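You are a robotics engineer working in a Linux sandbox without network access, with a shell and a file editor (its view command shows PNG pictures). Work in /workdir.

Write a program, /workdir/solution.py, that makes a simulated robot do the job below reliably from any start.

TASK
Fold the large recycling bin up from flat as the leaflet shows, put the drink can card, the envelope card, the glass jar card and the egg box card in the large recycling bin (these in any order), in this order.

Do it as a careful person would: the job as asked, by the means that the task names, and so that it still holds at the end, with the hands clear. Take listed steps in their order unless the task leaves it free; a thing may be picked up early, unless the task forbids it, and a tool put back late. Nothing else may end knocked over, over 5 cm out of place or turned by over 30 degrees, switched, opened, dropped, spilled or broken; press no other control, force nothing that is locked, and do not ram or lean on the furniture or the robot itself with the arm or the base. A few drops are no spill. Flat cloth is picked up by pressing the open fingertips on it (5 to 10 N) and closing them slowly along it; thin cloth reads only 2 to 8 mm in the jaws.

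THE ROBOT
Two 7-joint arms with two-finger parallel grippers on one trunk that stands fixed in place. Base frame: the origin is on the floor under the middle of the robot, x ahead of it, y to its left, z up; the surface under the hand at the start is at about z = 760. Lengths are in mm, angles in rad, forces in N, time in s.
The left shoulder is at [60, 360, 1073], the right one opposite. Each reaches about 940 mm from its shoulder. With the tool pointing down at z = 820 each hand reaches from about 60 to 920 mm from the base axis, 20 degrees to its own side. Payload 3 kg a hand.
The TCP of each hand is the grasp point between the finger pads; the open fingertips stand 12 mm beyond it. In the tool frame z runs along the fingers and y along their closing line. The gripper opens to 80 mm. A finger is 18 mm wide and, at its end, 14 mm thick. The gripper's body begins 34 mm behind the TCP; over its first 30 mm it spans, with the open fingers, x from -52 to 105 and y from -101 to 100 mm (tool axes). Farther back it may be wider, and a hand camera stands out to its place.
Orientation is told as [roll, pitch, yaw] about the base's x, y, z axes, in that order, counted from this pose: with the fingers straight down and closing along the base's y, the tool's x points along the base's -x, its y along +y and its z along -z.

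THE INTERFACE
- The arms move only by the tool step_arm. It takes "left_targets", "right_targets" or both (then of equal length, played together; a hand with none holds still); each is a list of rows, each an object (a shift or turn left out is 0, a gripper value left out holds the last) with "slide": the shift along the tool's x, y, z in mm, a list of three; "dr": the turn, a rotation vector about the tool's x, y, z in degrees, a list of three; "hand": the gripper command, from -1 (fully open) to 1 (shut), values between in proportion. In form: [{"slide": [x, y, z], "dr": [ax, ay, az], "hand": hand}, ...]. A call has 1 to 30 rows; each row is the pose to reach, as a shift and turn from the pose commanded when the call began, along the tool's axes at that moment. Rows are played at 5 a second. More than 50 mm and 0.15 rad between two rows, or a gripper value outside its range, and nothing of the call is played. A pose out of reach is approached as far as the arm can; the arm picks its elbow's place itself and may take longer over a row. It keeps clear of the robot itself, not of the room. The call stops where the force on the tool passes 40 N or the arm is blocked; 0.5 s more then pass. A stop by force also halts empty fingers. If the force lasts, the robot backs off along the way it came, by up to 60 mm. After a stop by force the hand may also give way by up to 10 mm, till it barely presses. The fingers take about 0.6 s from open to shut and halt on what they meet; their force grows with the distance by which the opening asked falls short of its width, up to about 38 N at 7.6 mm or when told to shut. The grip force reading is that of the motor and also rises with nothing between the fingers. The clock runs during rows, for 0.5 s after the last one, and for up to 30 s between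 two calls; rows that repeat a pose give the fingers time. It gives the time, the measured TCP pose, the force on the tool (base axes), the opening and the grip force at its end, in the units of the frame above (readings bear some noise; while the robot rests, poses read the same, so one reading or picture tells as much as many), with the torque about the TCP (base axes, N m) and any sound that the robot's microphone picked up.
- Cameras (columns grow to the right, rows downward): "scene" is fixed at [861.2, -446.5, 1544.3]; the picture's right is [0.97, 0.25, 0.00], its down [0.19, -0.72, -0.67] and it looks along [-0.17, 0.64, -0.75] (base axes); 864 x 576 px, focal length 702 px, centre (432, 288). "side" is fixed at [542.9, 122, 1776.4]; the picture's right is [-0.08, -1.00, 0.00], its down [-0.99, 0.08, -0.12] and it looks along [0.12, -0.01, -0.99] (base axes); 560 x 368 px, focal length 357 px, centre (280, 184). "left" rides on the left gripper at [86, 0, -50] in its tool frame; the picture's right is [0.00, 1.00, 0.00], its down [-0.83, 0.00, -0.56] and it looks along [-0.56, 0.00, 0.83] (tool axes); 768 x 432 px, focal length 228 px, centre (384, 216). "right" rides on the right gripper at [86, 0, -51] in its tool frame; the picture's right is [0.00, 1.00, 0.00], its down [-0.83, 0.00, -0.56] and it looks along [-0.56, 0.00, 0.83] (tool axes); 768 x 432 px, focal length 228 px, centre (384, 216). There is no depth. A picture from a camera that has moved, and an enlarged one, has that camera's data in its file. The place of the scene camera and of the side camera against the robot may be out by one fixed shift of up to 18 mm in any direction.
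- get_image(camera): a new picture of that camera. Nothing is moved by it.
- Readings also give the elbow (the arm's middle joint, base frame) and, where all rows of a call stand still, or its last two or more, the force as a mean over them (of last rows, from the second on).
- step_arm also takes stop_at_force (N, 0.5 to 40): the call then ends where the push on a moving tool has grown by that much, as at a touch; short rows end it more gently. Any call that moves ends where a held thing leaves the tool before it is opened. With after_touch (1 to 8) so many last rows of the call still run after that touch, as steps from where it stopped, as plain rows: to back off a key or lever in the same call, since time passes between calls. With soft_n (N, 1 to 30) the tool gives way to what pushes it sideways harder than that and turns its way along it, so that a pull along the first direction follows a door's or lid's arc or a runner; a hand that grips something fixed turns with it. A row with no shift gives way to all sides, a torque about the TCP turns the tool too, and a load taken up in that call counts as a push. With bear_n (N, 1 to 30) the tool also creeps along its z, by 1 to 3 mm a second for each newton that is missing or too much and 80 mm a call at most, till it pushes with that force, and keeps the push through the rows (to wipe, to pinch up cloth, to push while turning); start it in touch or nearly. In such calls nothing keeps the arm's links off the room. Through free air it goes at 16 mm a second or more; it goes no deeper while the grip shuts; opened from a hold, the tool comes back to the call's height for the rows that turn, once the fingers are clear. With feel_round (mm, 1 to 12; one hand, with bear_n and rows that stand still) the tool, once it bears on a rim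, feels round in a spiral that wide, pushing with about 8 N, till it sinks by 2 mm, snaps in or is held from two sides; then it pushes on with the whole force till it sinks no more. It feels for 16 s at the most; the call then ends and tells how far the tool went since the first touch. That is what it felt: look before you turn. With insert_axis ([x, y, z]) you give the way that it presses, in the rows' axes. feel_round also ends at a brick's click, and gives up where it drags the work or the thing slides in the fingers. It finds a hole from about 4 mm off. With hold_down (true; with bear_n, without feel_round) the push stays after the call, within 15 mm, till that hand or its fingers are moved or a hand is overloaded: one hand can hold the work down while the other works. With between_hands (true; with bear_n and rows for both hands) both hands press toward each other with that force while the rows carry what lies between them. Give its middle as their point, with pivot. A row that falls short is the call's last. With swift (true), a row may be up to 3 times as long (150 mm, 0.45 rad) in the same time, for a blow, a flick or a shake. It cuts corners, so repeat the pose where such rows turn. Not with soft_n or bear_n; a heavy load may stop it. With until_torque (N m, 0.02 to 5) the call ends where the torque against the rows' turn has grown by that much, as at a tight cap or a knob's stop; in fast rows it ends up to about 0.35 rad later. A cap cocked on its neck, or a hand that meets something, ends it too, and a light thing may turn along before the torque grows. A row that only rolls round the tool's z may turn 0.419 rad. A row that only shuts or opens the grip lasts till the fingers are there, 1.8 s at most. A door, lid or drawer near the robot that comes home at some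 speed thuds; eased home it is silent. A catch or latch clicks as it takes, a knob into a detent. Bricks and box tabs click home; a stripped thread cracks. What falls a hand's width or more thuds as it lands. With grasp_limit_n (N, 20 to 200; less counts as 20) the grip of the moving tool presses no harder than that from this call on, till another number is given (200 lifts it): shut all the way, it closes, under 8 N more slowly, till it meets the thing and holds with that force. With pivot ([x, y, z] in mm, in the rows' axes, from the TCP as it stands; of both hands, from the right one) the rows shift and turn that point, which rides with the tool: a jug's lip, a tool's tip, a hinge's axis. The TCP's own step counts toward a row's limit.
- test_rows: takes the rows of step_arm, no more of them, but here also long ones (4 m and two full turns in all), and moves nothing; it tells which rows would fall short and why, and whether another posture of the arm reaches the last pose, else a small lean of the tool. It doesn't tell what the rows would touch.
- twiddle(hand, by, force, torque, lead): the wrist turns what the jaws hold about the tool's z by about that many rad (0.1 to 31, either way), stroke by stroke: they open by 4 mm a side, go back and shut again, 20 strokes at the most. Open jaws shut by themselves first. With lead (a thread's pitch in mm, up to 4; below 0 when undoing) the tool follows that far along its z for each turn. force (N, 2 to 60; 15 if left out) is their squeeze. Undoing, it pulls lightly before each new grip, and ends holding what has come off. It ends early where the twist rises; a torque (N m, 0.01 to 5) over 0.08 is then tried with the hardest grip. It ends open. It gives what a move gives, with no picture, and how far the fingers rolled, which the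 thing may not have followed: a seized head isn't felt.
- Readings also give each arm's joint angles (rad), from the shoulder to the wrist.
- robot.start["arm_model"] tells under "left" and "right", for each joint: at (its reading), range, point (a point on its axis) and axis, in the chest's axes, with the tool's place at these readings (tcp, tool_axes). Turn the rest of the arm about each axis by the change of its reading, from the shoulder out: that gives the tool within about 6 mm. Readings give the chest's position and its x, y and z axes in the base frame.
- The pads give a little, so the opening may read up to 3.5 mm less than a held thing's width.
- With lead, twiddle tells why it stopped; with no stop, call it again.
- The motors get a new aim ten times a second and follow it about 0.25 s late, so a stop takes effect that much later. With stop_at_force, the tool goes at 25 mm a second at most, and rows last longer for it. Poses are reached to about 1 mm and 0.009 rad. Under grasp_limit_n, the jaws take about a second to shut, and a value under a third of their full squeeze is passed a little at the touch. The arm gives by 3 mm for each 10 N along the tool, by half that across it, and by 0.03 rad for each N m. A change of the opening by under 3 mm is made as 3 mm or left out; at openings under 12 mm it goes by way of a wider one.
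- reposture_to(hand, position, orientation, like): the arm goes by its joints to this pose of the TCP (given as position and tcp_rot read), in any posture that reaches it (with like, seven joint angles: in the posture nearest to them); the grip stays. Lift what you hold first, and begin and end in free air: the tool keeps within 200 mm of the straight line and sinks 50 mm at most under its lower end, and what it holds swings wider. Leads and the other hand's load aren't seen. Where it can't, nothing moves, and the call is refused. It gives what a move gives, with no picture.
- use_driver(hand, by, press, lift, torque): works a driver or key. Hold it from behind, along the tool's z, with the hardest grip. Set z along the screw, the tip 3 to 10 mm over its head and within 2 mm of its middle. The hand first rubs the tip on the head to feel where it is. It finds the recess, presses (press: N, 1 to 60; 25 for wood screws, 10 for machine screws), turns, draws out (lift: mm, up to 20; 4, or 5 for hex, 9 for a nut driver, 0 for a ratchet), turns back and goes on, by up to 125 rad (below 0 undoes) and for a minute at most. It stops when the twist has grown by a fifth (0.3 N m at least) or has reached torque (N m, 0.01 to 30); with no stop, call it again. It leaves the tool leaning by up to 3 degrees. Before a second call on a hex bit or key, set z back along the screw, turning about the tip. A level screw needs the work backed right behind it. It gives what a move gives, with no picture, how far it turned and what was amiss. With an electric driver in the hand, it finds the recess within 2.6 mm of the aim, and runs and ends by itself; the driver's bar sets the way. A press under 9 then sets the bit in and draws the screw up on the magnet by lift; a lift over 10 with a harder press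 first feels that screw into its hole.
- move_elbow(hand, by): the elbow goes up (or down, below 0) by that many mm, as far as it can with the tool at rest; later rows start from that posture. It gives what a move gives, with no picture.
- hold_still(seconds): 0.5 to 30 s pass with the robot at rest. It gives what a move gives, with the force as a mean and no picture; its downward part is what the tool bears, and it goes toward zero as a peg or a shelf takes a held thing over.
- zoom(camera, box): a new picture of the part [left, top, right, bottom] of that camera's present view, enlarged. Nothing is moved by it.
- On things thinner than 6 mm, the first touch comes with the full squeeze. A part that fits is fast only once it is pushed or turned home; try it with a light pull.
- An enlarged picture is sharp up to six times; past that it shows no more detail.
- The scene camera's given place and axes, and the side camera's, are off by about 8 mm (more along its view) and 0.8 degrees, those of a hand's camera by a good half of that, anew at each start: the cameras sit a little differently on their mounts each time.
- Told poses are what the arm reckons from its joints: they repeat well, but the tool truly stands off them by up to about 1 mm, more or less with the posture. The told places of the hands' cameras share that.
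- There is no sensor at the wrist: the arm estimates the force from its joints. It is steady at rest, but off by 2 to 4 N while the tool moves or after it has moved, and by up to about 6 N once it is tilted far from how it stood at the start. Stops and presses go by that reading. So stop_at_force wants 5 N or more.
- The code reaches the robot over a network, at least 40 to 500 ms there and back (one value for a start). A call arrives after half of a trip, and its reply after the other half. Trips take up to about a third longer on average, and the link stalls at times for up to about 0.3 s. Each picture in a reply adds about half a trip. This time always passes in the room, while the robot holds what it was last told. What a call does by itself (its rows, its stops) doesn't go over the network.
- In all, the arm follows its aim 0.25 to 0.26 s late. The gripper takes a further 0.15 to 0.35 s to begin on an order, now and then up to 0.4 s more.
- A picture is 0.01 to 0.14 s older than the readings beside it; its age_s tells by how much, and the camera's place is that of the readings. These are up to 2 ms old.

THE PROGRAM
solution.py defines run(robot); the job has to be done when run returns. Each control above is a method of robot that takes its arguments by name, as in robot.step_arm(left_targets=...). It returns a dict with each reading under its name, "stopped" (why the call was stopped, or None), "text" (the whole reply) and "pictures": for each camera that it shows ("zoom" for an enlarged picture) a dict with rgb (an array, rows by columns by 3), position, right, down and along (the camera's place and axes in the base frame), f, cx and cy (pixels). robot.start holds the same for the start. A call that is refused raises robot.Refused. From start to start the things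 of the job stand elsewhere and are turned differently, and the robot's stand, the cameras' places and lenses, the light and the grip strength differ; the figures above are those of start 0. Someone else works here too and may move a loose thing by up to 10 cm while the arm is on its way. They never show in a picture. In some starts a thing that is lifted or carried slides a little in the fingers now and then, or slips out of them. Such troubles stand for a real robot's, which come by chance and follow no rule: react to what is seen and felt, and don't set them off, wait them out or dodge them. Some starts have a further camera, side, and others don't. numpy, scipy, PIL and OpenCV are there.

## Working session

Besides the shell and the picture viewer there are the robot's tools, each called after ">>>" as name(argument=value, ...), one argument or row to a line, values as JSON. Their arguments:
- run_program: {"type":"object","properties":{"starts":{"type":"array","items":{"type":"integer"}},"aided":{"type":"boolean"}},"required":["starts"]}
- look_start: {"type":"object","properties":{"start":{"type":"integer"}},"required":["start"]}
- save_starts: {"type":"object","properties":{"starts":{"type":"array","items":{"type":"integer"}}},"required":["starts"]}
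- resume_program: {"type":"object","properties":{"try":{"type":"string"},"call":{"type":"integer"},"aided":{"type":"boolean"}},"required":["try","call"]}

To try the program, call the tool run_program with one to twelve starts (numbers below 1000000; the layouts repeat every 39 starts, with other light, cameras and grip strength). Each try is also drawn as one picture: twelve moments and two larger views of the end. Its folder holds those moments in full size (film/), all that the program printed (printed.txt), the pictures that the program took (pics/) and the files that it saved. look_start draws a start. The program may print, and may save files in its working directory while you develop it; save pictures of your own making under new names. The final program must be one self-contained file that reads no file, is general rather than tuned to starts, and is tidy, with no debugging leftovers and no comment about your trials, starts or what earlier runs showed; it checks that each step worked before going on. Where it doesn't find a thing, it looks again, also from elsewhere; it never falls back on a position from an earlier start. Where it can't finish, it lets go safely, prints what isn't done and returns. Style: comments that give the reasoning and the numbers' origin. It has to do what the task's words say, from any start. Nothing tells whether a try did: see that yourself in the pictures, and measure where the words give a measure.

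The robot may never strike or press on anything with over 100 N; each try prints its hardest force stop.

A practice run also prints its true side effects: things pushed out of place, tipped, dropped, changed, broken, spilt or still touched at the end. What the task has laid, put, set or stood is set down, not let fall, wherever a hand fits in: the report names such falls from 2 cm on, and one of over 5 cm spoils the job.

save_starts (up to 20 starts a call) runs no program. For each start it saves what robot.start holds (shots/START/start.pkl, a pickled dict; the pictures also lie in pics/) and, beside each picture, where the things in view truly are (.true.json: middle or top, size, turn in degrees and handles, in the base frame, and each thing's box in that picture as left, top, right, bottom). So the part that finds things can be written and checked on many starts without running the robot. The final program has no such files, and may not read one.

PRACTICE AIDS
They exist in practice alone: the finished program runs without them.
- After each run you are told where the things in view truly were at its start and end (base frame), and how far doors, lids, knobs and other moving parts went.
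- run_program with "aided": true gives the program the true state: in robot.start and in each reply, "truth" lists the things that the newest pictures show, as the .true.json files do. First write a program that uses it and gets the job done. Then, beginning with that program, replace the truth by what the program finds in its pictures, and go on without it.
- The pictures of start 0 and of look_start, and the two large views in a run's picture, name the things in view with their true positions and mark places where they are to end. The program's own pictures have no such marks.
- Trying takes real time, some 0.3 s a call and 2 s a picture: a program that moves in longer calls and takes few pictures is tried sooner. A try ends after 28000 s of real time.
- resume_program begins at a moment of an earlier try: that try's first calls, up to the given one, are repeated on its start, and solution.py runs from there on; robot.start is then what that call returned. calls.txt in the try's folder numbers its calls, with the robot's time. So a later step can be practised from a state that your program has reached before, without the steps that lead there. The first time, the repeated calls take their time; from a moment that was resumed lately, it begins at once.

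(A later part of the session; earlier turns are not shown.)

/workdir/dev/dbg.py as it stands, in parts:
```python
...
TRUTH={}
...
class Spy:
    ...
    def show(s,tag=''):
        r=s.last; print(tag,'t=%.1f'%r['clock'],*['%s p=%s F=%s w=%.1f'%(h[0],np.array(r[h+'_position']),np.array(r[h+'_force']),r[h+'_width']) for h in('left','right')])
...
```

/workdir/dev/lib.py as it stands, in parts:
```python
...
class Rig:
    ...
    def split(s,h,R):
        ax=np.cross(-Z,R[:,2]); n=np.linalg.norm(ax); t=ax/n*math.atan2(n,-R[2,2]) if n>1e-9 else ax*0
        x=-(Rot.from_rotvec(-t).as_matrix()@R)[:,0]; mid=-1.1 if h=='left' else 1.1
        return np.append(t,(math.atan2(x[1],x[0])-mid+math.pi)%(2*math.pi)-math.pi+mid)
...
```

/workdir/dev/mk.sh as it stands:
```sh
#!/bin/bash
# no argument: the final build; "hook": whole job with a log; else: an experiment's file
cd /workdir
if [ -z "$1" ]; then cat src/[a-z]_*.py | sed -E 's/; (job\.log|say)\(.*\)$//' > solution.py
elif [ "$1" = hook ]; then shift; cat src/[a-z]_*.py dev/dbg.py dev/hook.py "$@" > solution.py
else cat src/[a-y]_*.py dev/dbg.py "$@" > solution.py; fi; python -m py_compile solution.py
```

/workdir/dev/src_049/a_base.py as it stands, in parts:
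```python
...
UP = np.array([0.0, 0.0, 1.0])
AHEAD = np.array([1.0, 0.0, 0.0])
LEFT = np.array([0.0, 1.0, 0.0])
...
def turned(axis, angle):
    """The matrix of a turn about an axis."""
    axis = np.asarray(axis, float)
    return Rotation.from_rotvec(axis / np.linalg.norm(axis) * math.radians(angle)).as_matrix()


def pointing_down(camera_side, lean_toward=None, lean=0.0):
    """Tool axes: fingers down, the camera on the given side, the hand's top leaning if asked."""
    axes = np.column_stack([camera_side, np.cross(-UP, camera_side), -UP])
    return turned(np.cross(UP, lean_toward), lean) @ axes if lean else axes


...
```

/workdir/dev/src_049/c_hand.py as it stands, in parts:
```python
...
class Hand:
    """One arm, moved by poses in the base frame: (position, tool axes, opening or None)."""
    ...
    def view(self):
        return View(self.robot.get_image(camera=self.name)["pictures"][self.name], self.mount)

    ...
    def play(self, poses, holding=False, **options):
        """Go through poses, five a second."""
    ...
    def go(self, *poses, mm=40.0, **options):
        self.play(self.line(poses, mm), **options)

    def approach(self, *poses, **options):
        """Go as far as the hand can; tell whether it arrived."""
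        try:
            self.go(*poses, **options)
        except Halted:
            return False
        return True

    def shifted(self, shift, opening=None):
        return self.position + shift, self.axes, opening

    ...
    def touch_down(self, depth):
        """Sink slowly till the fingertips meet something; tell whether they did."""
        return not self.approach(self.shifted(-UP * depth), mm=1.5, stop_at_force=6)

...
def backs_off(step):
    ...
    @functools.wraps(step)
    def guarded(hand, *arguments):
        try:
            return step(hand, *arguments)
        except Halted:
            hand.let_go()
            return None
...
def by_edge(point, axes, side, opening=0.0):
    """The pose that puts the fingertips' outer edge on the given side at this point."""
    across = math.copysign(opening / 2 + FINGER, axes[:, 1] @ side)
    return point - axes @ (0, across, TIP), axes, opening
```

```bash
cd /workdir; cat src/f_cards.py src/z_main.py dev/dbg.py dev/hook.py dev/e38.py dev/lg.sh dev/lg2.sh
```

```text
# ------------------------------------------------------------------------------------- cards
# The cards are 30 x 30 x 3 and stand 11 to 41 over the table in the holder's slots. A card's border
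# tells its kind of waste: the four that are named are the recyclable ones, bordered lime green.

SLOTS = [(u, 28.0) for u in (69.0, 23.0, -23.0, -69.0)] + [(u, -28.0) for u in (46.0, 0.0, -46.0)]
SPOTS = [(10.0, -18.0), (-10.0, -18.0), (10.0, 18.0), (-10.0, 18.0)]    # where the fingers fit in the bin
CARRY = 102.0       # the TCP's height at which a card's lower edge clears the bin's rim by 12


def facing_cards(frame):
    """The camera 130 in front of the holder, turned toward it as far as the wrist allows."""
    yaw = np.clip(77 + wrap(math.degrees(math.atan2(-frame.v[1], -frame.v[0])) - 77), -60, 215)
    side = turned(UP, yaw) @ -AHEAD
    return frame.at(0, 130, 130) - 86 * side, pointing_down(side), OPEN


def redness(job):
    """For each slot, how little red there is in its card's border, against the wood of the holder.

    Lime reads 0.6 to 0.75, yellow 0.9, and the other borders and the cards' backs read 1 or more.
    """
    view = locate(job.holder, job.right, facing_cards)
    frame = job.holder.frame
    view = job.right.close_up(view, frame.grid((-95, 95), (-40, 40), (15, 45)).reshape(-1, 3))
    wood = np.median(view.sample(view.project(frame.grid(np.arange(-80, 80), np.arange(38, 45), 18))), (0, 1))
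    readings = {}
    for u, v in SLOTS:
        face = view.sample(view.project(frame.grid(u + np.arange(-19, 19, 0.5), v + 1.5, np.arange(18, 44, 0.5))))
        red, green, blue = np.moveaxis((face + 1) / wood, -1, 0)
        readings[u, v] = np.percentile(np.where(blue < green, red / green, 2), 7)   # a border fills 20 %
    return readings


def wanted_slots(job):
    """Look at the holder from either side in turn till just four lime borders show."""
    for attempt in attempts(6, "I can't make out the four cards"):
        if attempt % 2 == 0:
            calibrate(job.holder, job.right)
        readings = redness(job); say("redness", np.array(list(readings.values())) * 100)
        fourth, fifth = sorted(readings.values())[3:5]
        if fourth < min(0.85, fifth - 0.06):
            return [slot for slot in SLOTS if readings[slot] <= fourth]
        job.holder.state["yaw"] += 180


def across(frame):
    """Tool axes for closing along a frame's v, with the camera on the side that the wrist likes."""
    return pointing_down(frame.u if frame.u @ LEFT < 0 else -frame.u)


def holds_card(hand):
    return 1.5 < hand.width < 4.5       # by its faces a card reads 2.2


def take_from_slot(job, slot):
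    """Pinch a standing card's upper 12 mm by its faces and lift it out; tell whether it came."""
    hand, holder = job.right, job.holder
    locate(holder, hand, lambda frame: (frame.at(0, 0, 130) + 10 * across(frame)[:, 0], across(frame), OPEN))
    position, axes = holder.frame.at(*slot, 29 + TIP), across(holder.frame)
    if (hand.approach((position + UP * 40, axes, 26), (position + UP * 20, axes, 26))
            and hand.approach((position, axes, 26), mm=4, stop_at_force=8)):
        hand.approach(*[(position, axes, 0)] * 4)
        if not holds_card(hand):
            hand.approach(*[(position, axes, 26)] * 3)
    hand.approach(hand.shifted(UP * 12), mm=6)
    hand.approach(hand.shifted(UP * (TABLE + CARRY - hand.position[2])))
    return holds_card(hand)


def over_bin(frame):
    """Over the bin, with the camera inside its walls, so that it sees the whole floor."""
    return frame.at(0, 46, CARRY + 20), pointing_down(-frame.v), None


def shortfall(hand, place):
    """By how much a hand fails to reach the farthest spot in a bin at this place."""
    frame = Frame(*place)
    return max(hand.excess(frame.at(u, v, 32), pointing_down(-frame.v)) for u in (-26, 26) for v in (-18, 18))


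def bring_bin(job):
    """Slide the bin toward the holder with the left hand, till the right one reaches into it."""
    box = job.bin
    goal = np.array([job.edge + 64, box.place[1], 90])
    while shortfall(job.right, goal) > -8 and clearance(box, job.holder, Frame(*goal).origin - box.frame.origin) > 22:
        goal[1] -= 4
    park(job.right)
    move_by_end(job, 1, goal); job.log("brought")
    park(job.left)


def look_into_bin(job):
    view = locate(job.bin, job.right, over_bin)
    if shortfall(job.right, job.bin.place) > 8:     # it has been moved
        bring_bin(job)
        view = locate(job.bin, job.right, over_bin)
    return view


def lay_in_bin(job, spot):
    """Stand the held card on the bin's floor and tip it over outward; tell whether it got there."""
    hand = job.right
    look_into_bin(job)
    frame = job.bin.frame
    axes, outward = pointing_down(-frame.v), frame.u * np.sign(spot[0])
    hand.go((frame.at(*spot, CARRY), axes, None))
    if not holds_card(hand):
        return False
    hand.approach((frame.at(*spot, 36 + TIP), axes, None))
    hand.touch_down(19)     # deeper, the gripper's body would meet the rim
    hand.approach(*[hand.shifted(UP + outward * way, 26) for way in (0, 0, 0, 8, 12, 16, 16)])
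    hand.approach(hand.shifted(UP * 70))
    return True


def floor_covered(job):
    """The area of the bin's floor that isn't green; a card adds 530 face up and 900 face down."""
    view = look_into_bin(job)
    floor = view.sample(view.project(job.bin.frame.grid(np.arange(-66, 67), np.arange(-46, 47), 4)))
    return np.sum(~is_green(floor))


def fill_bin(job):
    if shortfall(job.right, job.bin.place) > -8:
        bring_bin(job)
    else:
        park(job.right)
        park(job.left)
    covered = 0
    for slot, spot in zip(wanted_slots(job), SPOTS):
        for _ in range(3):
            held = take_from_slot(job, slot); job.log("taken %s" % held, 0)
            laid = held and lay_in_bin(job, spot)
            before, covered = covered, floor_covered(job); job.log("laid %s %d" % (laid, covered), 2)
            if covered > before + (100 if laid else 300):
                job.cards_left -= 1
                break


# -------------------------------------------------------------------------------- the whole job

class Job:
    """The hands, the things and what is known of the table."""

    def __init__(self, robot):
        readings = dict(robot.start)
        self.left, self.right = Hand(robot, "left", readings), Hand(robot, "right", readings)
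        self.bin, self.holder = Bin(), Holder()
        self.edge = self.board = None       # the x of the table's and of the game board's near edge
        self.folded, self.cards_left = False, len(SPOTS)


def survey(job):
    find(job.holder, job.right)
    find(job.bin, job.left)
    views = calibrate(job.bin, job.left)
    job.edge, job.board = bare_strip(views[1:], job.bin.state["y"]); job.log("survey %.0f %.0f" % (job.edge, job.board))


def run(robot):
    job = Job(robot)
    try:
        survey(job)
        fold_bin(job)
        job.folded = True
        fill_bin(job)
    except (Trouble, robot.Refused) as trouble:
        print(f"I had to stop: {trouble}.")
        if job.folded and holds_card(job.right):
            job.right.touch_down(job.right.position[2] - TABLE - TIP)
        for hand in (job.left, job.right):
            hand.let_go()
    for hand in (job.right, job.left):
        park(hand)
    if not job.folded:
        print("Not done: the bin isn't folded up, and no card is in it.")
    elif job.cards_left:
        print(f"Not done: {job.cards_left} of the four cards didn't get into the bin.")
# ---- dev only
import json
np.set_printoptions(precision=1,suppress=True,linewidth=200)
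TRUTH={}
def say(*a,**k): print(*a,file=globals().get('LOG'),flush=True,**k)
class Spy:
    def __init__(s,robot):
        s._r=robot; s.start=robot.start; s.Refused=robot.Refused; s.last=robot.start; s._note(robot.start)
    def _note(s,r):
        if 'clock' in r and 'left_position' in r: s.last=r
        if r.get('truth'):
            TRUTH.clear()
            for t in r['truth']: TRUTH[t['name'].replace('large recycling bin ','')+('_goal' if 'top' in t else '')]=t
        if r.get('heard'): say('  [heard %s t=%.0f]'%(r['heard'],r['clock']))
        if r.get('stopped') and 'as much as was asked' not in r['stopped']: say('  [STOP t=%.0f %s]'%(r['clock'],r['stopped'][:80]))
        for l in r['text'].split('\n'):
            if 'short' in l or 'reach' in l: say('  [t=%.0f %s]'%(r.get('clock',0),l[:200]))
        return r
    def __getattr__(s,k):
        f=getattr(s._r,k)
        return lambda **a: s._note(f(**a))
    def show(s,tag=''):
        r=s.last; print(tag,'t=%.1f'%r['clock'],*['%s p=%s F=%s w=%.1f'%(h[0],np.array(r[h+'_position']),np.array(r[h+'_force']),r[h+'_width']) for h in('left','right')])
def true_bin():
    b=TRUTH.get('large recycling bin',{})
    return 'true %s %s %s '%(b.get('centre'),b.get('yaw'),b.get('tilt'))+' '.join('%s=%.0f'%(''.join(w[0] for w in k.split()),v['now']) for k,v in sorted(TRUTH.items()) if abs(v.get('now',0))>1.5)
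def seen(b): return ' '.join('%s=%.1f'%kv for kv in b.state.items() if abs(kv[1])>1e-6)
# ---- dev only
_run=run; _Job=Job; AG=[0]; LOG=open('log.txt','w')
_f0=Thing.fit
def _fit(*a,**k):
    AG[0]=_f0(*a,**k); return AG[0]
Thing.fit=_fit
def cards(): return ' '.join('%s%s'%(k[:5],[round(x) for x in v['centre']]+[v.get('tilt')]) for k,v in TRUTH.items() if k.split()[0] in('drink','envelope','glass','egg','tea','sweet','glue') and k.endswith('card'))
class Job(_Job):
    def log(s,tag,k=1):
        r=SPY[0].last
        print(tag,'t=%.0f'%r['clock'],*['%s %s F=%s w=%.1f'%(h[0],np.array(r[h+'_position']),np.array(r[h+'_force']),r[h+'_width']) for h in('left','right')],file=LOG)
        if k==1: print('     ',seen(s.bin),'agree %.2f'%AG[0],'\n     ',true_bin(),file=LOG)
        if k==2: print('     ',s.bin.place,cards(),file=LOG)
        LOG.flush()
SPY=[]
def run(robot):
    SPY.append(Spy(robot)); _run(SPY[0])
HOLD=('drink','envelope','glass','egg','tea','sweet','glue','card holder')
def board_cards(): return {k[:6]:v['centre'][:2]+[v['yaw']] for k,v in TRUTH.items() if k.split()[0] in('banana','light','cracked','toothbrush')}
class Job:
    def __init__(self, robot):
        readings = dict(robot.start)
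        self.left, self.right = Hand(robot, "left", readings), Hand(robot, "right", readings)
        self.bin, self.holder = Bin(), Holder()
_tb=track_blank
def track_blank(job):
    _tb(job); L=job.left; L.approach((np.array([job.board-10,job.bin.state['y'],930.]),pointing_down(LEFT),OPEN)); L.view()
    print('   far %.0f'%(job.bin.corners()[:,0].max()-job.board),board_cards())
def run(robot):
    robot=Spy(robot); job=Job(robot)
    find(job.holder, job.right); find(job.bin, job.left)
    views = calibrate(job.bin, job.left)
    job.edge, job.board = bare_strip(views[1:], job.bin.state["y"]); print(job.edge,job.board)
    track_blank(job); pull_off_board(job)
    put_strays_back(job); track_blank(job)
#!/bin/bash
# short view of a run's log: events only
cd /workdir; for d in runs/$1*; do echo "== $d"; grep -v '^      ' $d/log.txt | grep -v "held thing left.*the commanded pose i" | sed -E 's/ l \[.* r \[/ r [/; s/ F=\[[^]]*\]//' | cut -c1-${2:-150} | awk '/^  \[(t=|STOP)/ {printf "\n%s\n",$0; next} {sub(/ r \[.*/,""); printf "%s; ",$0} END {print ""}'; cat $d/printed.txt | tail -3; done; date
#!/bin/bash
# compact log with seen/true states: lg2.sh 059_start25 [from-pattern]
cd /workdir; sed -E 's/ l \[.*//; s/^ +//' runs/$1/log.txt | grep -v "held thing left" | awk -v p="${2:-.}" '$0~p{f=1} f' | sed -E 's/ear-[+-]=-13.0 //g; s/\.[0-9]( |$)/\1/g' | cut -c1-${3:-170}
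```

View /workdir/start0/pics/000_scene.png

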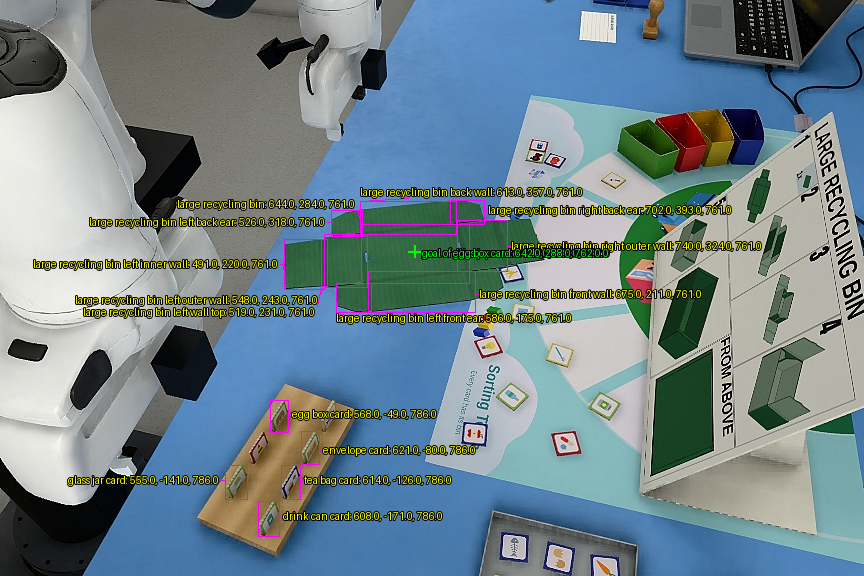

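```bash
cd /workdir; python - <<'E'
import re
p='src/c_hand.py'; s=open(p).read()
s=s.replace("def guarded(hand, *arguments):","def guarded(hand, *arguments, **options):").replace("return step(hand, *arguments)","return step(hand, *arguments, **options)")
open(p,'w').write(s)
E
dev/mk.sh dev/e38.py
```

```text
(no output)
```

>>> run_program(
  starts=[25,29,37,30],
  aided=true,
)

```text
start 25: the program ran to its end; ended at 67 s after 40 calls; force stops 0; side effects: none; picture: runs/064_start25/film.png
truly, at the start (base frame, mm): large recycling bin middle [599.0, 113.0, 763.0], turned -43.0 degrees; drink can card middle [507.0, -195.0, 786.0], turned 8.0 degrees; large recycling bin top [602.0, 116.0, 764.0], turned -43.0 degrees; envelope card middle [598.0, -181.0, 786.0], turned 8.0 degrees; glass jar card middle [521.0, -136.0, 786.0], turned 8.0 degrees; egg box card middle [612.0, -123.0, 786.0], turned 8.0 degrees; tea bag card middle [552.0, -188.0, 786.0], turned 8.0 degrees; card holder middle [571.0, -157.0, 769.0], turned 8.0 degrees; glue tube card middle [567.0, -129.0, 786.0], turned 8.0 degrees; sweet wrapper card middle [643.0, -175.0, 786.0], turned 8.0 degrees; large recycling bin back wall middle [653.0, 171.0, 763.0], turned to 0.0 degrees (shut 90.0, open 0.0); large recycling bin left back ear middle [582.0, 235.0, 762.0], turned to -0.0 degrees (shut 90.0, open 0.0); large recycling bin right back ear middle [722.0, 105.0, 764.0], turned to 0.0 degrees (shut 90.0, open 0.0); banana peel card middle [745.0, 125.0, 762.0], turned -59.0 degrees; large recycling bin left outer wall middle [522.0, 184.0, 762.0], turned to 0.2 degrees (shut 90.0, open 0.0); large recycling bin right outer wall middle [676.0, 42.0, 764.0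], turned to 0.1 degrees (shut 90.0, open 0.0)
truly, at the end (base frame, mm): large recycling bin middle [457.0, 110.0, 761.0], turned -40.0 degrees; drink can card middle [507.0, -195.0, 786.0], turned 8.0 degrees; large recycling bin top [459.0, 113.0, 762.0], turned -40.0 degrees; envelope card middle [598.0, -181.0, 786.0], turned 8.0 degrees; glass jar card middle [521.0, -136.0, 786.0], turned 8.0 degrees; egg box card middle [612.0, -123.0, 786.0], turned 8.0 degrees; banana peel card middle [743.0, 125.0, 762.0], turned -62.0 degrees; cracked cup card middle [775.0, 55.0, 762.0], turned -89.0 degrees; light bulb card middle [713.0, 3.0, 764.0], turned -45.0 degrees; large recycling bin right back ear middle [580.0, 108.0, 761.0], turned to 0.6 degrees (shut 90.0, open 0.0); large recycling bin right inner wall middle [583.0, 3.0, 761.0], turned to 0.2 degrees (shut 90.0, open 0.0); large recycling bin right wall top middle [560.0, 23.0, 761.0], turned to 0.2 degrees (shut 90.0, open 0.0); large recycling bin right outer wall middle [536.0, 42.0, 761.0], turned to 0.0 degrees (shut 90.0, open 0.0); toothbrush card middle [835.0, -5.0, 762.0], turned -99.0 degrees; large recycling bin back wall middle [508.0, 171.0, 761.0], turned to 0.3 degrees (shut 90.0, open 0.0); bottle card middle [785.0, -85.0, 762.0], turned -119.0 degrees
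truly, parts that move: large recycling bin back wall turns from 90 (shut) to 0 (open) degrees: 0 at the start, 0 to 2.9 on the way, 0.3 at the end; large recycling bin left back ear turns from 90 (shut) to 0 (open) degrees: -0 at the start, -0 to 0.3 on the way, 0.3 at the end; large recycling bin right back ear turns from 90 (shut) to 0 (open) degrees: 0 at the start, 0 to 2.1 on the way, 0.6 at the end; large recycling bin left outer wall turns from 90 (shut) to 0 (open) degrees: 0.2 at the start, 0 to 0.3 on the way, 0 at the end; large recycling bin right outer wall turns from 90 (shut) to 0 (open) degrees: 0.1 at the start, 0 to 1.8 on the way, 0 at the end; large recycling bin left inner wall turns from 90 (shut) to 0 (open) degrees: 0 at the start, 0 to 0 on the way, 0 at the end; large recycling bin left wall top turns from 90 (shut) to 0 (open) degrees: 0.1 at the start, 0 to 0.1 on the way, -0 at the end; large recycling bin left front ear turns from 90 (shut) to 0 (open) degrees: 0.3 at the start, 0.3 to 0.5 on the way, 0.4 at the end
382.0 700.0
   far 72 {'banana': [745.0, 125.0, -59.0], 'cracke': [775.0, 55.0, -89.0], 'light ': [740.0, -15.0, -57.0]}
drag x=599.7 y=111.5 yaw=137.2 [-150.   -0.   -0.] 38
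   far -18 {'banana': [743.0, 125.0, -62.0], 'cracke': [775.0, 55.0, -89.0], 'light ': [706.0, 0.0, -39.0], 'toothb': [835.0, -5.0, -99.0]}
drag x=507.7 y=109.8 yaw=138.5 [-62.1  -0.   -0. ] 38
   far -67 {'banana': [743.0, 125.0, -62.0], 'cracke': [775.0, 55.0, -89.0], 'light ': [706.0, 0.0, -39.0], 'toothb': [835.0, -5.0, -99.0]}
stray -12.0 [692.5  -0.1 763. ] 100 15.0
   far -67 {'banana': [743.0, 125.0, -62.0], 'cracke': [775.0, 55.0, -89.0], 'light ': [713.0, 3.0, -45.0], 'toothb': [835.0, -5.0, -99.0]}

start 29: the program ran to its end; ended at 65 s after 33 calls; force stops 1, the hardest at 40 N; side effects: card banana peel was pushed out of place; picture: runs/064_start29/film.png
truly, at the start (base frame, mm): large recycling bin middle [659.0, 117.0, 762.0], turned -175.0 degrees; drink can card middle [575.0, -252.0, 786.0], turned -95.0 degrees; large recycling bin top [659.0, 113.0, 763.0], turned -175.0 degrees; envelope card middle [568.0, -344.0, 786.0], turned -95.0 degrees; glass jar card middle [629.0, -280.0, 786.0], turned -95.0 degrees; egg box card middle [622.0, -371.0, 786.0], turned -95.0 degrees; tea bag card middle [571.0, -298.0, 786.0], turned -95.0 degrees; sweet wrapper card middle [564.0, -390.0, 786.0], turned -95.0 degrees; glue tube card middle [625.0, -325.0, 786.0], turned -95.0 degrees; card holder middle [598.0, -323.0, 769.0], turned -95.0 degrees; large recycling bin right inner wall middle [494.0, 102.0, 761.0], turned to 0.1 degrees (shut 90.0, open 0.0); large recycling bin right wall top middle [524.0, 105.0, 761.0], turned to 0.2 degrees (shut 90.0, open 0.0); large recycling bin right outer wall middle [555.0, 108.0, 761.0], turned to 0.6 degrees (shut 90.0, open 0.0); large recycling bin right back ear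 middle [570.0, 31.0, 761.0], turned to 0.2 degrees (shut 90.0, open 0.0); large recycling bin right front ear middle [557.0, 186.0, 761.0], turned to 0.2 degrees (shut 90.0, open 0.0); large recycling bin back wall middle [666.0, 37.0, 762.0], turned to -0.0 degrees (shut 90.0, open 0.0)
truly, at the end (base frame, mm): large recycling bin middle [510.0, 116.0, 761.0], turned -174.0 degrees; drink can card middle [575.0, -252.0, 786.0], turned -95.0 degrees; large recycling bin top [510.0, 112.0, 762.0], turned -174.0 degrees; envelope card middle [568.0, -344.0, 786.0], turned -95.0 degrees; glass jar card middle [629.0, -280.0, 786.0], turned -95.0 degrees; egg box card middle [622.0, -371.0, 786.0], turned -95.0 degrees; banana peel card middle [728.0, 121.0, 761.0], turned -57.0 degrees; large recycling bin left inner wall middle [674.0, 131.0, 761.0], turned to 0.4 degrees (shut 90.0, open 0.0); large recycling bin left wall top middle [644.0, 129.0, 761.0], turned to 0.4 degrees (shut 90.0, open 0.0); cracked cup card middle [825.0, 55.0, 762.0], turned -89.0 degrees; large recycling bin left outer wall middle [614.0, 126.0, 761.0], turned to 0.0 degrees (shut 90.0, open 0.0); light bulb card middle [790.0, -15.0, 762.0], turned -57.0 degrees; large recycling bin left back ear middle [612.0, 47.0, 761.0], turned to 0.7 degrees (shut 90.0, open 0.0); large recycling bin left front ear middle [597.0, 202.0, 761.0], turned to 0.7 degrees (shut 90.0, open 0.0); toothbrush card middle [885.0, -5.0, 762.0], turned -99.0 degrees; tea bag card middle [571.0, -298.0, 786.0], turned -95.0 degrees
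truly, parts that move: large recycling bin right inner wall turns from 90 (shut) to 0 (open) degrees: 0.1 at the start, 0.1 to 0.1 on the way, 0.1 at the end; large recycling bin right wall top turns from 90 (shut) to 0 (open) degrees: 0.2 at the start, -0.2 to 0.2 on the way, -0.2 at the end; large recycling bin right outer wall turns from 90 (shut) to 0 (open) degrees: 0.6 at the start, -0 to 0.6 on the way, -0 at the end; large recycling bin right back ear turns from 90 (shut) to 0 (open) degrees: 0.2 at the start, 0.2 to 0.6 on the way, 0.4 at the end; large recycling bin right front ear turns from 90 (shut) to 0 (open) degrees: 0.2 at the start, 0.2 to 0.6 on the way, 0.5 at the end; large recycling bin back wall turns from 90 (shut) to 0 (open) degrees: -0 at the start, -0 to 0.3 on the way, 0.3 at the end; large recycling bin front wall turns from 90 (shut) to 0 (open) degrees: -0 at the start, -0 to 0.4 on the way, 0.4 at the end; large recycling bin left front ear turns from 90 (shut) to 0 (open) degrees: -0 at the start, -0 to 0.7 on the way, 0.7 at the end
431.0 751.0
   far 106 {'cracke': [825.0, 55.0, -89.0], 'light ': [790.0, -15.0, -57.0]}
drag x=660.5 y=117.0 yaw=5.2 [-150.   -0.   -0.] 38
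   far -44 {'banana': [743.0, 122.0, -62.0], 'cracke': [825.0, 55.0, -89.0], 'light ': [790.0, -15.0, -57.0], 'toothb': [885.0, -5.0, -99.0]}
stray -24.0 [738.7 123.7 763. ] 469 27.0
  [STOP t=54 stopped in row 6 (left hand): the force on the tool passed its limit at 40 N (th]
   far -44 {'banana': [728.0, 121.0, -57.0], 'cracke': [825.0, 55.0, -89.0], 'light ': [790.0, -15.0, -57.0], 'toothb': [885.0, -5.0, -99.0]}

start 37: the program ran to its end; ended at 57 s after 40 calls; force stops 0; side effects: none; picture: runs/064_start37/film.png
truly, at the start (base frame, mm): large recycling bin middle [573.0, 141.0, 763.0], turned 163.0 degrees; drink can card middle [434.0, -154.0, 786.0], turned -5.0 degrees; large recycling bin top [572.0, 137.0, 764.0], turned 163.0 degrees; envelope card middle [525.0, -162.0, 786.0], turned -5.0 degrees; glass jar card middle [461.0, -101.0, 786.0], turned -5.0 degrees; egg box card middle [553.0, -108.0, 786.0], turned -5.0 degrees; large recycling bin right front ear middle [505.0, 244.0, 761.0], turned to 0.2 degrees (shut 90.0, open 0.0); large recycling bin front wall middle [597.0, 217.0, 762.0], turned to 0.0 degrees (shut 90.0, open 0.0); large recycling bin right outer wall middle [473.0, 172.0, 762.0], turned to 0.2 degrees (shut 90.0, open 0.0); sweet wrapper card middle [571.0, -166.0, 786.0], turned -5.0 degrees; large recycling bin right wall top middle [444.0, 182.0, 761.0], turned to 0.1 degrees (shut 90.0, open 0.0); large recycling bin right inner wall middle [415.0, 191.0, 761.0], turned to 0.1 degrees (shut 90.0, open 0.0); tea bag card middle [480.0, -158.0, 786.0], turned -5.0 degrees; glue tube card middle [507.0, -104.0, 786.0], turned -5.0 degrees; large recycling bin right back ear middle [458.0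, 95.0, 762.0], turned to -0.0 degrees (shut 90.0, open 0.0); large recycling bin left front ear middle [687.0, 187.0, 763.0], turned to -0.0 degrees (shut 90.0, open 0.0)
truly, at the end (base frame, mm): large recycling bin middle [442.0, 140.0, 761.0], turned 159.0 degrees; drink can card middle [434.0, -154.0, 786.0], turned -5.0 degrees; large recycling bin top [441.0, 136.0, 762.0], turned 159.0 degrees; envelope card middle [525.0, -162.0, 786.0], turned -5.0 degrees; glass jar card middle [461.0, -101.0, 786.0], turned -5.0 degrees; egg box card middle [553.0, -108.0, 786.0], turned -5.0 degrees; banana peel card middle [670.0, 50.0, 761.0], turned -73.0 degrees; large recycling bin left inner wall middle [597.0, 81.0, 762.0], turned to 0.4 degrees (shut 90.0, open 0.0); cracked cup card middle [775.0, 55.0, 762.0], turned -89.0 degrees; large recycling bin left wall top middle [569.0, 92.0, 761.0], turned to 0.5 degrees (shut 90.0, open 0.0); large recycling bin left front ear middle [559.0, 178.0, 761.0], turned to 0.5 degrees (shut 90.0, open 0.0); large recycling bin left outer wall middle [540.0, 103.0, 761.0], turned to 0.0 degrees (shut 90.0, open 0.0); light bulb card middle [740.0, -15.0, 762.0], turned -57.0 degrees; toothbrush card middle [835.0, -5.0, 762.0], turned -99.0 degrees; large recycling bin left back ear middle [504.0, 33.0, 761.0], turned to 0.8 degrees (shut 90.0, open 0.0); large recycling bin front wall middle [471.0, 214.0, 761.0], turned to 0.2 degrees (shut 90.0, open 0.0)
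truly, parts that move: large recycling bin right front ear turns from 90 (shut) to 0 (open) degrees: 0.2 at the start, 0.2 to 0.6 on the way, 0.5 at the end; large recycling bin front wall turns from 90 (shut) to 0 (open) degrees: 0 at the start, 0 to 0.3 on the way, 0.2 at the end; large recycling bin right outer wall turns from 90 (shut) to 0 (open) degrees: 0.2 at the start, -0 to 0.5 on the way, 0 at the end; large recycling bin right wall top turns from 90 (shut) to 0 (open) degrees: 0.1 at the start, -0.1 to 0.1 on the way, -0.1 at the end; large recycling bin right inner wall turns from 90 (shut) to 0 (open) degrees: 0.1 at the start, -0 to 0.1 on the way, -0 at the end; large recycling bin right back ear turns from 90 (shut) to 0 (open) degrees: -0 at the start, -0 to 0.2 on the way, 0.2 at the end; large recycling bin left front ear turns from 90 (shut) to 0 (open) degrees: -0 at the start, -0 to 0.5 on the way, 0.5 at the end; large recycling bin back wall turns from 90 (shut) to 0 (open) degrees: -0 at the start, -0 to 0.1 on the way, 0.1 at the end
380.0 700.0
   far 70 {'banana': [677.0, 49.0, -80.0], 'cracke': [775.0, 55.0, -89.0], 'light ': [740.0, -15.0, -57.0]}
drag x=572.9 y=141.2 yaw=162.9 [-142.9   -0.    -0. ] 38
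   far -36 {'banana': [658.0, 49.0, -73.0], 'cracke': [775.0, 55.0, -89.0], 'light ': [740.0, -15.0, -57.0], 'toothb': [835.0, -5.0, -99.0]}
drag x=467.9 y=141.1 yaw=159.0 [-37.9  -0.   -0. ] 38
   far -62 {'banana': [658.0, 49.0, -73.0], 'cracke': [775.0, 55.0, -89.0], 'light ': [740.0, -15.0, -57.0], 'toothb': [835.0, -5.0, -99.0]}
stray -56.0 [659.9  52.7 763. ] 814 14.0
   far -62 {'banana': [670.0, 50.0, -73.0], 'cracke': [775.0, 55.0, -89.0], 'light ': [740.0, -15.0, -57.0], 'toothb': [835.0, -5.0, -99.0]}

start 30: the program ran to its end; ended at 43 s after 28 calls; force stops 0; side effects: none; picture: runs/064_start30/film.png
truly, at the start (base frame, mm): large recycling bin middle [681.0, 96.0, 763.0], turned -161.0 degrees; drink can card middle [716.0, -179.0, 786.0], turned 127.0 degrees; large recycling bin top [682.0, 92.0, 764.0], turned -161.0 degrees; envelope card middle [660.0, -106.0, 786.0], turned 127.0 degrees; glass jar card middle [657.0, -195.0, 786.0], turned 127.0 degrees; egg box card middle [602.0, -122.0, 786.0], turned 127.0 degrees; glue tube card middle [630.0, -158.0, 786.0], turned 127.0 degrees; large recycling bin front wall middle [655.0, 171.0, 762.0], turned to -0.0 degrees (shut 90.0, open 0.0); large recycling bin right front ear middle [565.0, 139.0, 761.0], turned to 0.1 degrees (shut 90.0, open 0.0); tea bag card middle [688.0, -143.0, 786.0], turned 127.0 degrees; card holder middle [652.0, -141.0, 769.0], turned 127.0 degrees; large recycling bin left front ear middle [746.0, 201.0, 763.0], turned to -0.0 degrees (shut 90.0, open 0.0); large recycling bin right outer wall middle [582.0, 62.0, 762.0], turned to 0.1 degrees (shut 90.0, open 0.0); large recycling bin left outer wall middle [780.0, 130.0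, 764.0], turned to 0.0 degrees (shut 90.0, open 0.0); sweet wrapper card middle [633.0, -69.0, 786.0], turned 127.0 degrees; large recycling bin right wall top middle [553.0, 52.0, 761.0], turned to 0.0 degrees (shut 90.0, open 0.0)
truly, at the end (base frame, mm): large recycling bin middle [590.0, 94.0, 761.0], turned -160.0 degrees; drink can card middle [716.0, -179.0, 786.0], turned 127.0 degrees; large recycling bin top [591.0, 90.0, 762.0], turned -160.0 degrees; envelope card middle [660.0, -106.0, 786.0], turned 127.0 degrees; glass jar card middle [657.0, -195.0, 786.0], turned 127.0 degrees; egg box card middle [602.0, -122.0, 786.0], turned 127.0 degrees; banana peel card middle [813.0, 90.0, 761.0], turned -60.0 degrees; large recycling bin left inner wall middle [745.0, 151.0, 761.0], turned to -0.0 degrees (shut 90.0, open 0.0); light bulb card middle [890.0, 35.0, 762.0], turned -57.0 degrees; large recycling bin left wall top middle [717.0, 140.0, 761.0], turned to -0.0 degrees (shut 90.0, open 0.0); cracked cup card middle [925.0, 105.0, 762.0], turned -89.0 degrees; large recycling bin left back ear middle [706.0, 54.0, 761.0], turned to 0.6 degrees (shut 90.0, open 0.0); large recycling bin left outer wall middle [688.0, 130.0, 761.0], turned to 0.1 degrees (shut 90.0, open 0.0); toothbrush card middle [985.0, 45.0, 762.0], turned -99.0 degrees; bottle card middle [935.0, -35.0, 762.0], turned -119.0 degrees; large recycling bin left front ear middle [653.0, 200.0, 762.0], turned to 0.5 degrees (shut 90.0, open 0.0)
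truly, parts that move: large recycling bin front wall turns from 90 (shut) to 0 (open) degrees: -0 at the start, -0 to 0.9 on the way, 0.9 at the end; large recycling bin right front ear turns from 90 (shut) to 0 (open) degrees: 0.1 at the start, 0.1 to 0.4 on the way, 0.4 at the end; large recycling bin left front ear turns from 90 (shut) to 0 (open) degrees: -0 at the start, -0 to 0.5 on the way, 0.5 at the end; large recycling bin right outer wall turns from 90 (shut) to 0 (open) degrees: 0.1 at the start, -0.2 to 0.5 on the way, -0.1 at the end; large recycling bin left outer wall turns from 90 (shut) to 0 (open) degrees: 0 at the start, 0 to 4 on the way, 0.1 at the end; large recycling bin right wall top turns from 90 (shut) to 0 (open) degrees: 0 at the start, -0.1 to 0 on the way, -0.1 at the end; large recycling bin left wall top turns from 90 (shut) to 0 (open) degrees: -0 at the start, -0 to -0 on the way, -0 at the end; large recycling bin right inner wall turns from 90 (shut) to 0 (open) degrees: -0 at the start, -0 to -0 on the way, -0 at the end
530.0 848.0
   far 29 {'banana': [822.0, 89.0, -62.0], 'light ': [890.0, 35.0, -57.0], 'cracke': [925.0, 105.0, -89.0]}
drag x=680.4 y=96.1 yaw=19.2 [-100.4   -0.    -0. ] 38
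   far -63 {'banana': [813.0, 90.0, -60.0], 'light ': [890.0, 35.0, -57.0], 'cracke': [925.0, 105.0, -89.0], 'toothb': [985.0, 45.0, -99.0]}
stray -52.0 [812.6  92.  763. ] 758 10.0
   far -63 {'banana': [813.0, 90.0, -60.0], 'light ': [890.0, 35.0, -57.0], 'cracke': [925.0, 105.0, -89.0], 'toothb': [985.0, 45.0, -99.0]}
```

```bash
cd /workdir; tail -14 runs/064_start29/calls.txt | cut -c1-260; ls runs/064_start29/pics | tail
```

```text
20 36.8 s get_image
21 39.3 s step_arm
22 39.9 s get_image
23 43.8 s step_arm
24 44.3 s get_image
25 49.4 s step_arm
26 52.1 s step_arm
27 54.2 s step_arm
28 56.2 s step_arm
29 58.0 s step_arm
30 60.9 s step_arm
31 61.4 s get_image
32 63.9 s step_arm
33 64.4 s get_image
025_left.json
025_left.png
028_left.json
028_left.png
030_left.json
030_left.png
039_left.json
039_left.png
042_left.json
042_left.png
```

```bash
cd /workdir; cat > dev/e39.py <<'E'
def board_cards(): return {k[:6]:v['centre']+[v['yaw'],v.get('tilt')] for k,v in TRUTH.items() if k.split()[0] in('banana',)}
def run(robot):
    robot=Spy(robot); readings=dict(robot.start); L=Hand(robot,'left',readings)
    def look():
        L.approach((np.array([710,117,910.]),pointing_down(-AHEAD),0)); L.view(); print(board_cards())
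    look()
    axes = pointing_down(LEFT, -AHEAD, 15)
    p=by_edge(np.array([742,123.7,763.]),axes,-AHEAD)[0]
    L.go((p+UP*70,axes,0),(p+UP*9,axes,0)); print(L.touch_down(14)); robot.show('touch')
    L.play([L.shifted(0)]*4,bear_n=3,insert_axis=(-UP@axes).tolist()); robot.show('bear')
    for i in range(9):
        try: L.play([L.shifted(AHEAD*3)],bear_n=3,insert_axis=(-UP@axes).tolist())
        except Halted: break
        robot.show('step')
    L.go(L.shifted(UP*60,0)); look()
E
dev/mk.sh dev/e39.py
```

```text
(no output)
```

>>> resume_program(
  try="064_start29",
  call=24,
  aided=true,
)

```text
start 29: the program ran to its end; ended at 73 s after 17 calls; force stops 0; side effects: card banana peel was pushed out of place; picture: runs/065_start29/film.png
truly, at the start (base frame, mm): large recycling bin middle [659.0, 117.0, 762.0], turned -175.0 degrees; drink can card middle [575.0, -252.0, 786.0], turned -95.0 degrees; large recycling bin top [659.0, 113.0, 763.0], turned -175.0 degrees; envelope card middle [568.0, -344.0, 786.0], turned -95.0 degrees; glass jar card middle [629.0, -280.0, 786.0], turned -95.0 degrees; egg box card middle [622.0, -371.0, 786.0], turned -95.0 degrees; tea bag card middle [571.0, -298.0, 786.0], turned -95.0 degrees; sweet wrapper card middle [564.0, -390.0, 786.0], turned -95.0 degrees; glue tube card middle [625.0, -325.0, 786.0], turned -95.0 degrees; card holder middle [598.0, -323.0, 769.0], turned -95.0 degrees; large recycling bin right inner wall middle [494.0, 102.0, 761.0], turned to 0.1 degrees (shut 90.0, open 0.0); large recycling bin right wall top middle [524.0, 105.0, 761.0], turned to 0.2 degrees (shut 90.0, open 0.0); large recycling bin right outer wall middle [555.0, 108.0, 761.0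], turned to 0.6 degrees (shut 90.0, open 0.0); large recycling bin right back ear middle [570.0, 31.0, 761.0], turned to 0.2 degrees (shut 90.0, open 0.0); large recycling bin right front ear middle [557.0, 186.0, 761.0], turned to 0.2 degrees (shut 90.0, open 0.0); large recycling bin back wall middle [666.0, 37.0, 762.0], turned to -0.0 degrees (shut 90.0, open 0.0)
truly, at the end (base frame, mm): large recycling bin middle [510.0, 116.0, 761.0], turned -174.0 degrees; drink can card middle [575.0, -252.0, 786.0], turned -95.0 degrees; large recycling bin top [510.0, 112.0, 762.0], turned -174.0 degrees; envelope card middle [568.0, -344.0, 786.0], turned -95.0 degrees; glass jar card middle [629.0, -280.0, 786.0], turned -95.0 degrees; egg box card middle [622.0, -371.0, 786.0], turned -95.0 degrees; banana peel card middle [739.0, 123.0, 762.0], turned -98.0 degrees; large recycling bin left inner wall middle [674.0, 131.0, 761.0], turned to 0.4 degrees (shut 90.0, open 0.0); large recycling bin left wall top middle [644.0, 129.0, 761.0], turned to 0.4 degrees (shut 90.0, open 0.0); large recycling bin left outer wall middle [614.0, 126.0, 761.0], turned to 0.0 degrees (shut 90.0, open 0.0); large recycling bin left back ear middle [612.0, 47.0, 761.0], turned to 0.7 degrees (shut 90.0, open 0.0); cracked cup card middle [825.0, 55.0, 762.0], turned -89.0 degrees; large recycling bin left front ear middle [597.0, 202.0, 761.0], turned to 0.7 degrees (shut 90.0, open 0.0); light bulb card middle [790.0, -15.0, 762.0], turned -57.0 degrees; large recycling bin back wall middle [517.0, 36.0, 761.0], turned to 0.3 degrees (shut 90.0, open 0.0); toothbrush card middle [886.0, -5.0, 762.0], turned -99.0 degrees
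truly, parts that move: large recycling bin right inner wall turns from 90 (shut) to 0 (open) degrees: 0.1 at the start, 0.1 to 0.1 on the way, 0.1 at the end; large recycling bin right wall top turns from 90 (shut) to 0 (open) degrees: 0.2 at the start, -0.2 to 0.2 on the way, -0.2 at the end; large recycling bin right outer wall turns from 90 (shut) to 0 (open) degrees: 0.6 at the start, -0 to 0.6 on the way, -0 at the end; large recycling bin right back ear turns from 90 (shut) to 0 (open) degrees: 0.2 at the start, 0.2 to 0.6 on the way, 0.4 at the end; large recycling bin right front ear turns from 90 (shut) to 0 (open) degrees: 0.2 at the start, 0.2 to 0.6 on the way, 0.5 at the end; large recycling bin back wall turns from 90 (shut) to 0 (open) degrees: -0 at the start, -0 to 0.3 on the way, 0.3 at the end; large recycling bin front wall turns from 90 (shut) to 0 (open) degrees: -0 at the start, -0 to 0.4 on the way, 0.4 at the end; large recycling bin left front ear turns from 90 (shut) to 0 (open) degrees: -0 at the start, -0 to 0.7 on the way, 0.7 at the end
{'banana': [743.0, 122.0, 762.0, -62.0, 1]}
True
touch t=53.8 l p=[753.1 123.  778.4] F=[-0.5 -1.1  0.9] w=0.0 r p=[ 480.2 -299.5 1040.1] F=[ 1.  -0.9  1.6] w=0.0
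bear t=55.5 l p=[753.  123.1 778.2] F=[ 0.1 -2.3  2.7] w=0.0 r p=[ 480.2 -299.6 1040.1] F=[ 1.1 -0.9  1.5] w=0.0
step t=56.8 l p=[755.9 123.4 778.1] F=[-1.1 -2.2  3.8] w=0.0 r p=[ 480.2 -299.6 1040.1] F=[ 1.1 -0.9  1.5] w=0.0
step t=58.0 l p=[758.6 122.7 777.9] F=[-0.3 -2.5  3.9] w=0.0 r p=[ 480.1 -299.6 1040.2] F=[ 1.  -0.9  1.4] w=0.0
step t=59.4 l p=[761.6 123.6 778.1] F=[-1.8 -1.5  4. ] w=0.0 r p=[ 480.1 -299.5 1040.2] F=[ 1.1 -0.9  1.4] w=0.0
step t=60.5 l p=[764.9 123.3 777.9] F=[ 0.1 -2.5  3.1] w=0.0 r p=[ 480.2 -299.5 1040.1] F=[ 1.3 -1.2  1.3] w=0.0
step t=61.8 l p=[767.1 123.5 778.1] F=[-1.2 -1.9  2.7] w=0.0 r p=[ 480.1 -299.6 1040.1] F=[ 1.2 -1.3  1.4] w=0.0
step t=63.1 l p=[770.5 123.3 778.1] F=[-1.5 -1.4  5. ] w=0.0 r p=[ 480.1 -299.6 1040.2] F=[ 1.1 -1.3  1.4] w=0.0
step t=64.3 l p=[773.8 123.8 778.2] F=[-2.1 -0.6  4.8] w=0.0 r p=[ 480.1 -299.5 1040.2] F=[ 1.2 -1.2  1.3] w=0.0
step t=65.6 l p=[775.9 123.6 777. ] F=[ 0.  -1.1  0.7] w=0.0 r p=[ 480.2 -299.5 1040.1] F=[ 1.  -0.9  1.3] w=0.0
step t=66.8 l p=[780.  123.5 776.6] F=[-1.7 -0.3  1.4] w=0.0 r p=[ 480.3 -299.6 1040.1] F=[ 1.1 -1.   1.3] w=0.0
{'banana': [739.0, 123.0, 762.0, -98.0, 1]}
```

```bash
cd /workdir; cat > dev/e40.py <<'E'
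def board_cards(): return {k[:6]:v['centre']+[v['yaw'],v.get('tilt')] for k,v in TRUTH.items() if k.split()[0] in('banana',)}
def run(robot):
    robot=Spy(robot); readings=dict(robot.start); L=Hand(robot,'left',readings)
    def look():
        L.approach((np.array([710,117,910.]),pointing_down(-AHEAD),None)); L.view(); print(board_cards())
    look(); print([v for k,v in TRUTH.items() if 'banana' in k])
    axes = pointing_down(turned(UP,-62+180)@AHEAD)
    p=np.array([743,122,772.])
    L.go((p+UP*70,axes,46),(p+UP*9,axes,46)); print(L.touch_down(14)); robot.show('touch')
    q=L.position+UP*1.0
    L.play([(q,axes,46)]*2); robot.show('up')
    L.play([(q,axes,0)]*8,grasp_limit_n=20); robot.show('shut'); print(robot.last['text'][-300:])
    L.go((q+UP*20,axes,None)); robot.show('lift'); L.view(); print(board_cards())
    L.go((q+UP*20+AHEAD*45,axes,None)); L.go((q+UP*5+AHEAD*45,axes,None));L.touch_down(8); robot.show('down')
    L.play([L.shifted(UP,46)]*4)
    L.go(L.shifted(UP*60)); look()
E
dev/mk.sh dev/e40.py
```

```text
(no output)
```

>>> resume_program(
  try="064_start29",
  call=24,
  aided=true,
)

```text
start 29: the program ran to its end; ended at 71 s after 15 calls; force stops 0; side effects: none; picture: runs/066_start29/film.png
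truly, at the start (base frame, mm): large recycling bin middle [659.0, 117.0, 762.0], turned -175.0 degrees; drink can card middle [575.0, -252.0, 786.0], turned -95.0 degrees; large recycling bin top [659.0, 113.0, 763.0], turned -175.0 degrees; envelope card middle [568.0, -344.0, 786.0], turned -95.0 degrees; glass jar card middle [629.0, -280.0, 786.0], turned -95.0 degrees; egg box card middle [622.0, -371.0, 786.0], turned -95.0 degrees; tea bag card middle [571.0, -298.0, 786.0], turned -95.0 degrees; sweet wrapper card middle [564.0, -390.0, 786.0], turned -95.0 degrees; glue tube card middle [625.0, -325.0, 786.0], turned -95.0 degrees; card holder middle [598.0, -323.0, 769.0], turned -95.0 degrees; large recycling bin right inner wall middle [494.0, 102.0, 761.0], turned to 0.1 degrees (shut 90.0, open 0.0); large recycling bin right wall top middle [524.0, 105.0, 761.0], turned to 0.2 degrees (shut 90.0, open 0.0); large recycling bin right outer wall middle [555.0, 108.0, 761.0], turned to 0.6 degrees (shut 90.0, open 0.0); large recycling bin right back ear middle [570.0, 31.0, 761.0], turned to 0.2 degrees (shut 90.0, open 0.0); large recycling bin right front ear middle [557.0, 186.0, 761.0], turned to 0.2 degrees (shut 90.0, open 0.0); large recycling bin back wall middle [666.0, 37.0, 762.0], turned to -0.0 degrees (shut 90.0, open 0.0)
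truly, at the end (base frame, mm): large recycling bin middle [510.0, 116.0, 761.0], turned -174.0 degrees; drink can card middle [575.0, -252.0, 786.0], turned -95.0 degrees; large recycling bin top [510.0, 112.0, 762.0], turned -174.0 degrees; envelope card middle [568.0, -344.0, 786.0], turned -95.0 degrees; glass jar card middle [629.0, -280.0, 786.0], turned -95.0 degrees; egg box card middle [622.0, -371.0, 786.0], turned -95.0 degrees; large recycling bin left inner wall middle [674.0, 131.0, 761.0], turned to 0.4 degrees (shut 90.0, open 0.0); large recycling bin left wall top middle [644.0, 129.0, 761.0], turned to 0.4 degrees (shut 90.0, open 0.0); banana peel card middle [789.0, 123.0, 762.0], turned -62.0 degrees; large recycling bin left outer wall middle [614.0, 126.0, 761.0], turned to 0.0 degrees (shut 90.0, open 0.0); large recycling bin left back ear middle [612.0, 47.0, 761.0], turned to 0.7 degrees (shut 90.0, open 0.0); cracked cup card middle [825.0, 55.0, 762.0], turned -89.0 degrees; large recycling bin left front ear middle [597.0, 202.0, 761.0], turned to 0.7 degrees (shut 90.0, open 0.0); light bulb card middle [790.0, -15.0, 762.0], turned -57.0 degrees; large recycling bin back wall middle [517.0, 36.0, 761.0], turned to 0.3 degrees (shut 90.0, open 0.0); toothbrush card middle [885.0, -5.0, 762.0], turned -99.0 degrees
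truly, parts that move: large recycling bin right inner wall turns from 90 (shut) to 0 (open) degrees: 0.1 at the start, 0.1 to 0.1 on the way, 0.1 at the end; large recycling bin right wall top turns from 90 (shut) to 0 (open) degrees: 0.2 at the start, 0.2 to 0.2 on the way, 0.2 at the end; large recycling bin right outer wall turns from 90 (shut) to 0 (open) degrees: 0.6 at the start, 0.6 to 0.6 on the way, 0.6 at the end; large recycling bin right back ear turns from 90 (shut) to 0 (open) degrees: 0.2 at the start, 0.2 to 0.2 on the way, 0.2 at the end; large recycling bin right front ear turns from 90 (shut) to 0 (open) degrees: 0.2 at the start, 0.2 to 0.2 on the way, 0.2 at the end; large recycling bin back wall turns from 90 (shut) to 0 (open) degrees: -0 at the start, -0 to 0.3 on the way, 0.3 at the end; large recycling bin left inner wall turns from 90 (shut) to 0 (open) degrees: 0.4 at the start, 0.4 to 0.4 on the way, 0.4 at the end; large recycling bin left wall top turns from 90 (shut) to 0 (open) degrees: 0.4 at the start, 0.4 to 0.4 on the way, 0.4 at the end
{'banana': [743.0, 122.0, 762.0, -62.0, 1]}
[{'name': 'banana peel card', 'centre': [743.0, 122.0, 762.0], 'size': [30.0, 30.0, 3.0], 'yaw': -62.0, 'tilt': 1, 'foot_top_z': [760.0, 763.0]}]
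True
touch t=52.6 l p=[744.  121.5 773.5] F=[-0.7 -0.4  0.7] w=46.4 r p=[ 480.2 -299.5 1040.1] F=[ 1.1 -0.9  1.4] w=0.0
up t=54.1 l p=[743.3 121.7 774.3] F=[-0.3 -0.1 -0.2] w=46.4 r p=[ 480.3 -299.5 1040.1] F=[ 1.1 -0.9  1.4] w=0.0
shut t=56.7 l p=[744.3 121.5 774.6] F=[-0.6 -0.2 -0.1] w=29.0 r p=[ 480.3 -299.5 1040.1] F=[ 1.1 -0.9  1.4] w=0.0
 0.0
right_gripper_force: 18.6
right_joint angles: [0.051, -0.337, 0.089, 2.513, 0.035, 0.963, 0.113]
right_elbow: [32.9, -354.1, 1398.2]
left joints allow a turn about the tool's z of: [3.142, -3.142]
chest position: [0.0, 0.1, 1072.9]
chest axes: [[1.0, 0.0, 0.0], [0.0, 1.0, 0.0], [0.0, 0.0, 1.0]]
lift t=58.0 l p=[744.  121.7 793.9] F=[ 0.3 -1.   0.1] w=29.0 r p=[ 480.2 -299.6 1040.1] F=[ 1.5 -0.5  1.1] w=0.0
{'banana': [743.0, 123.0, 781.0, -62.0, 0]}
down t=64.0 l p=[790.1 122.  774.1] F=[ 0.  -0.8  1. ] w=29.0 r p=[ 480.3 -299.6 1040.1] F=[ 1.4 -1.2  1.1] w=0.0
{'banana': [789.0, 123.0, 762.0, -62.0, 0]}
```

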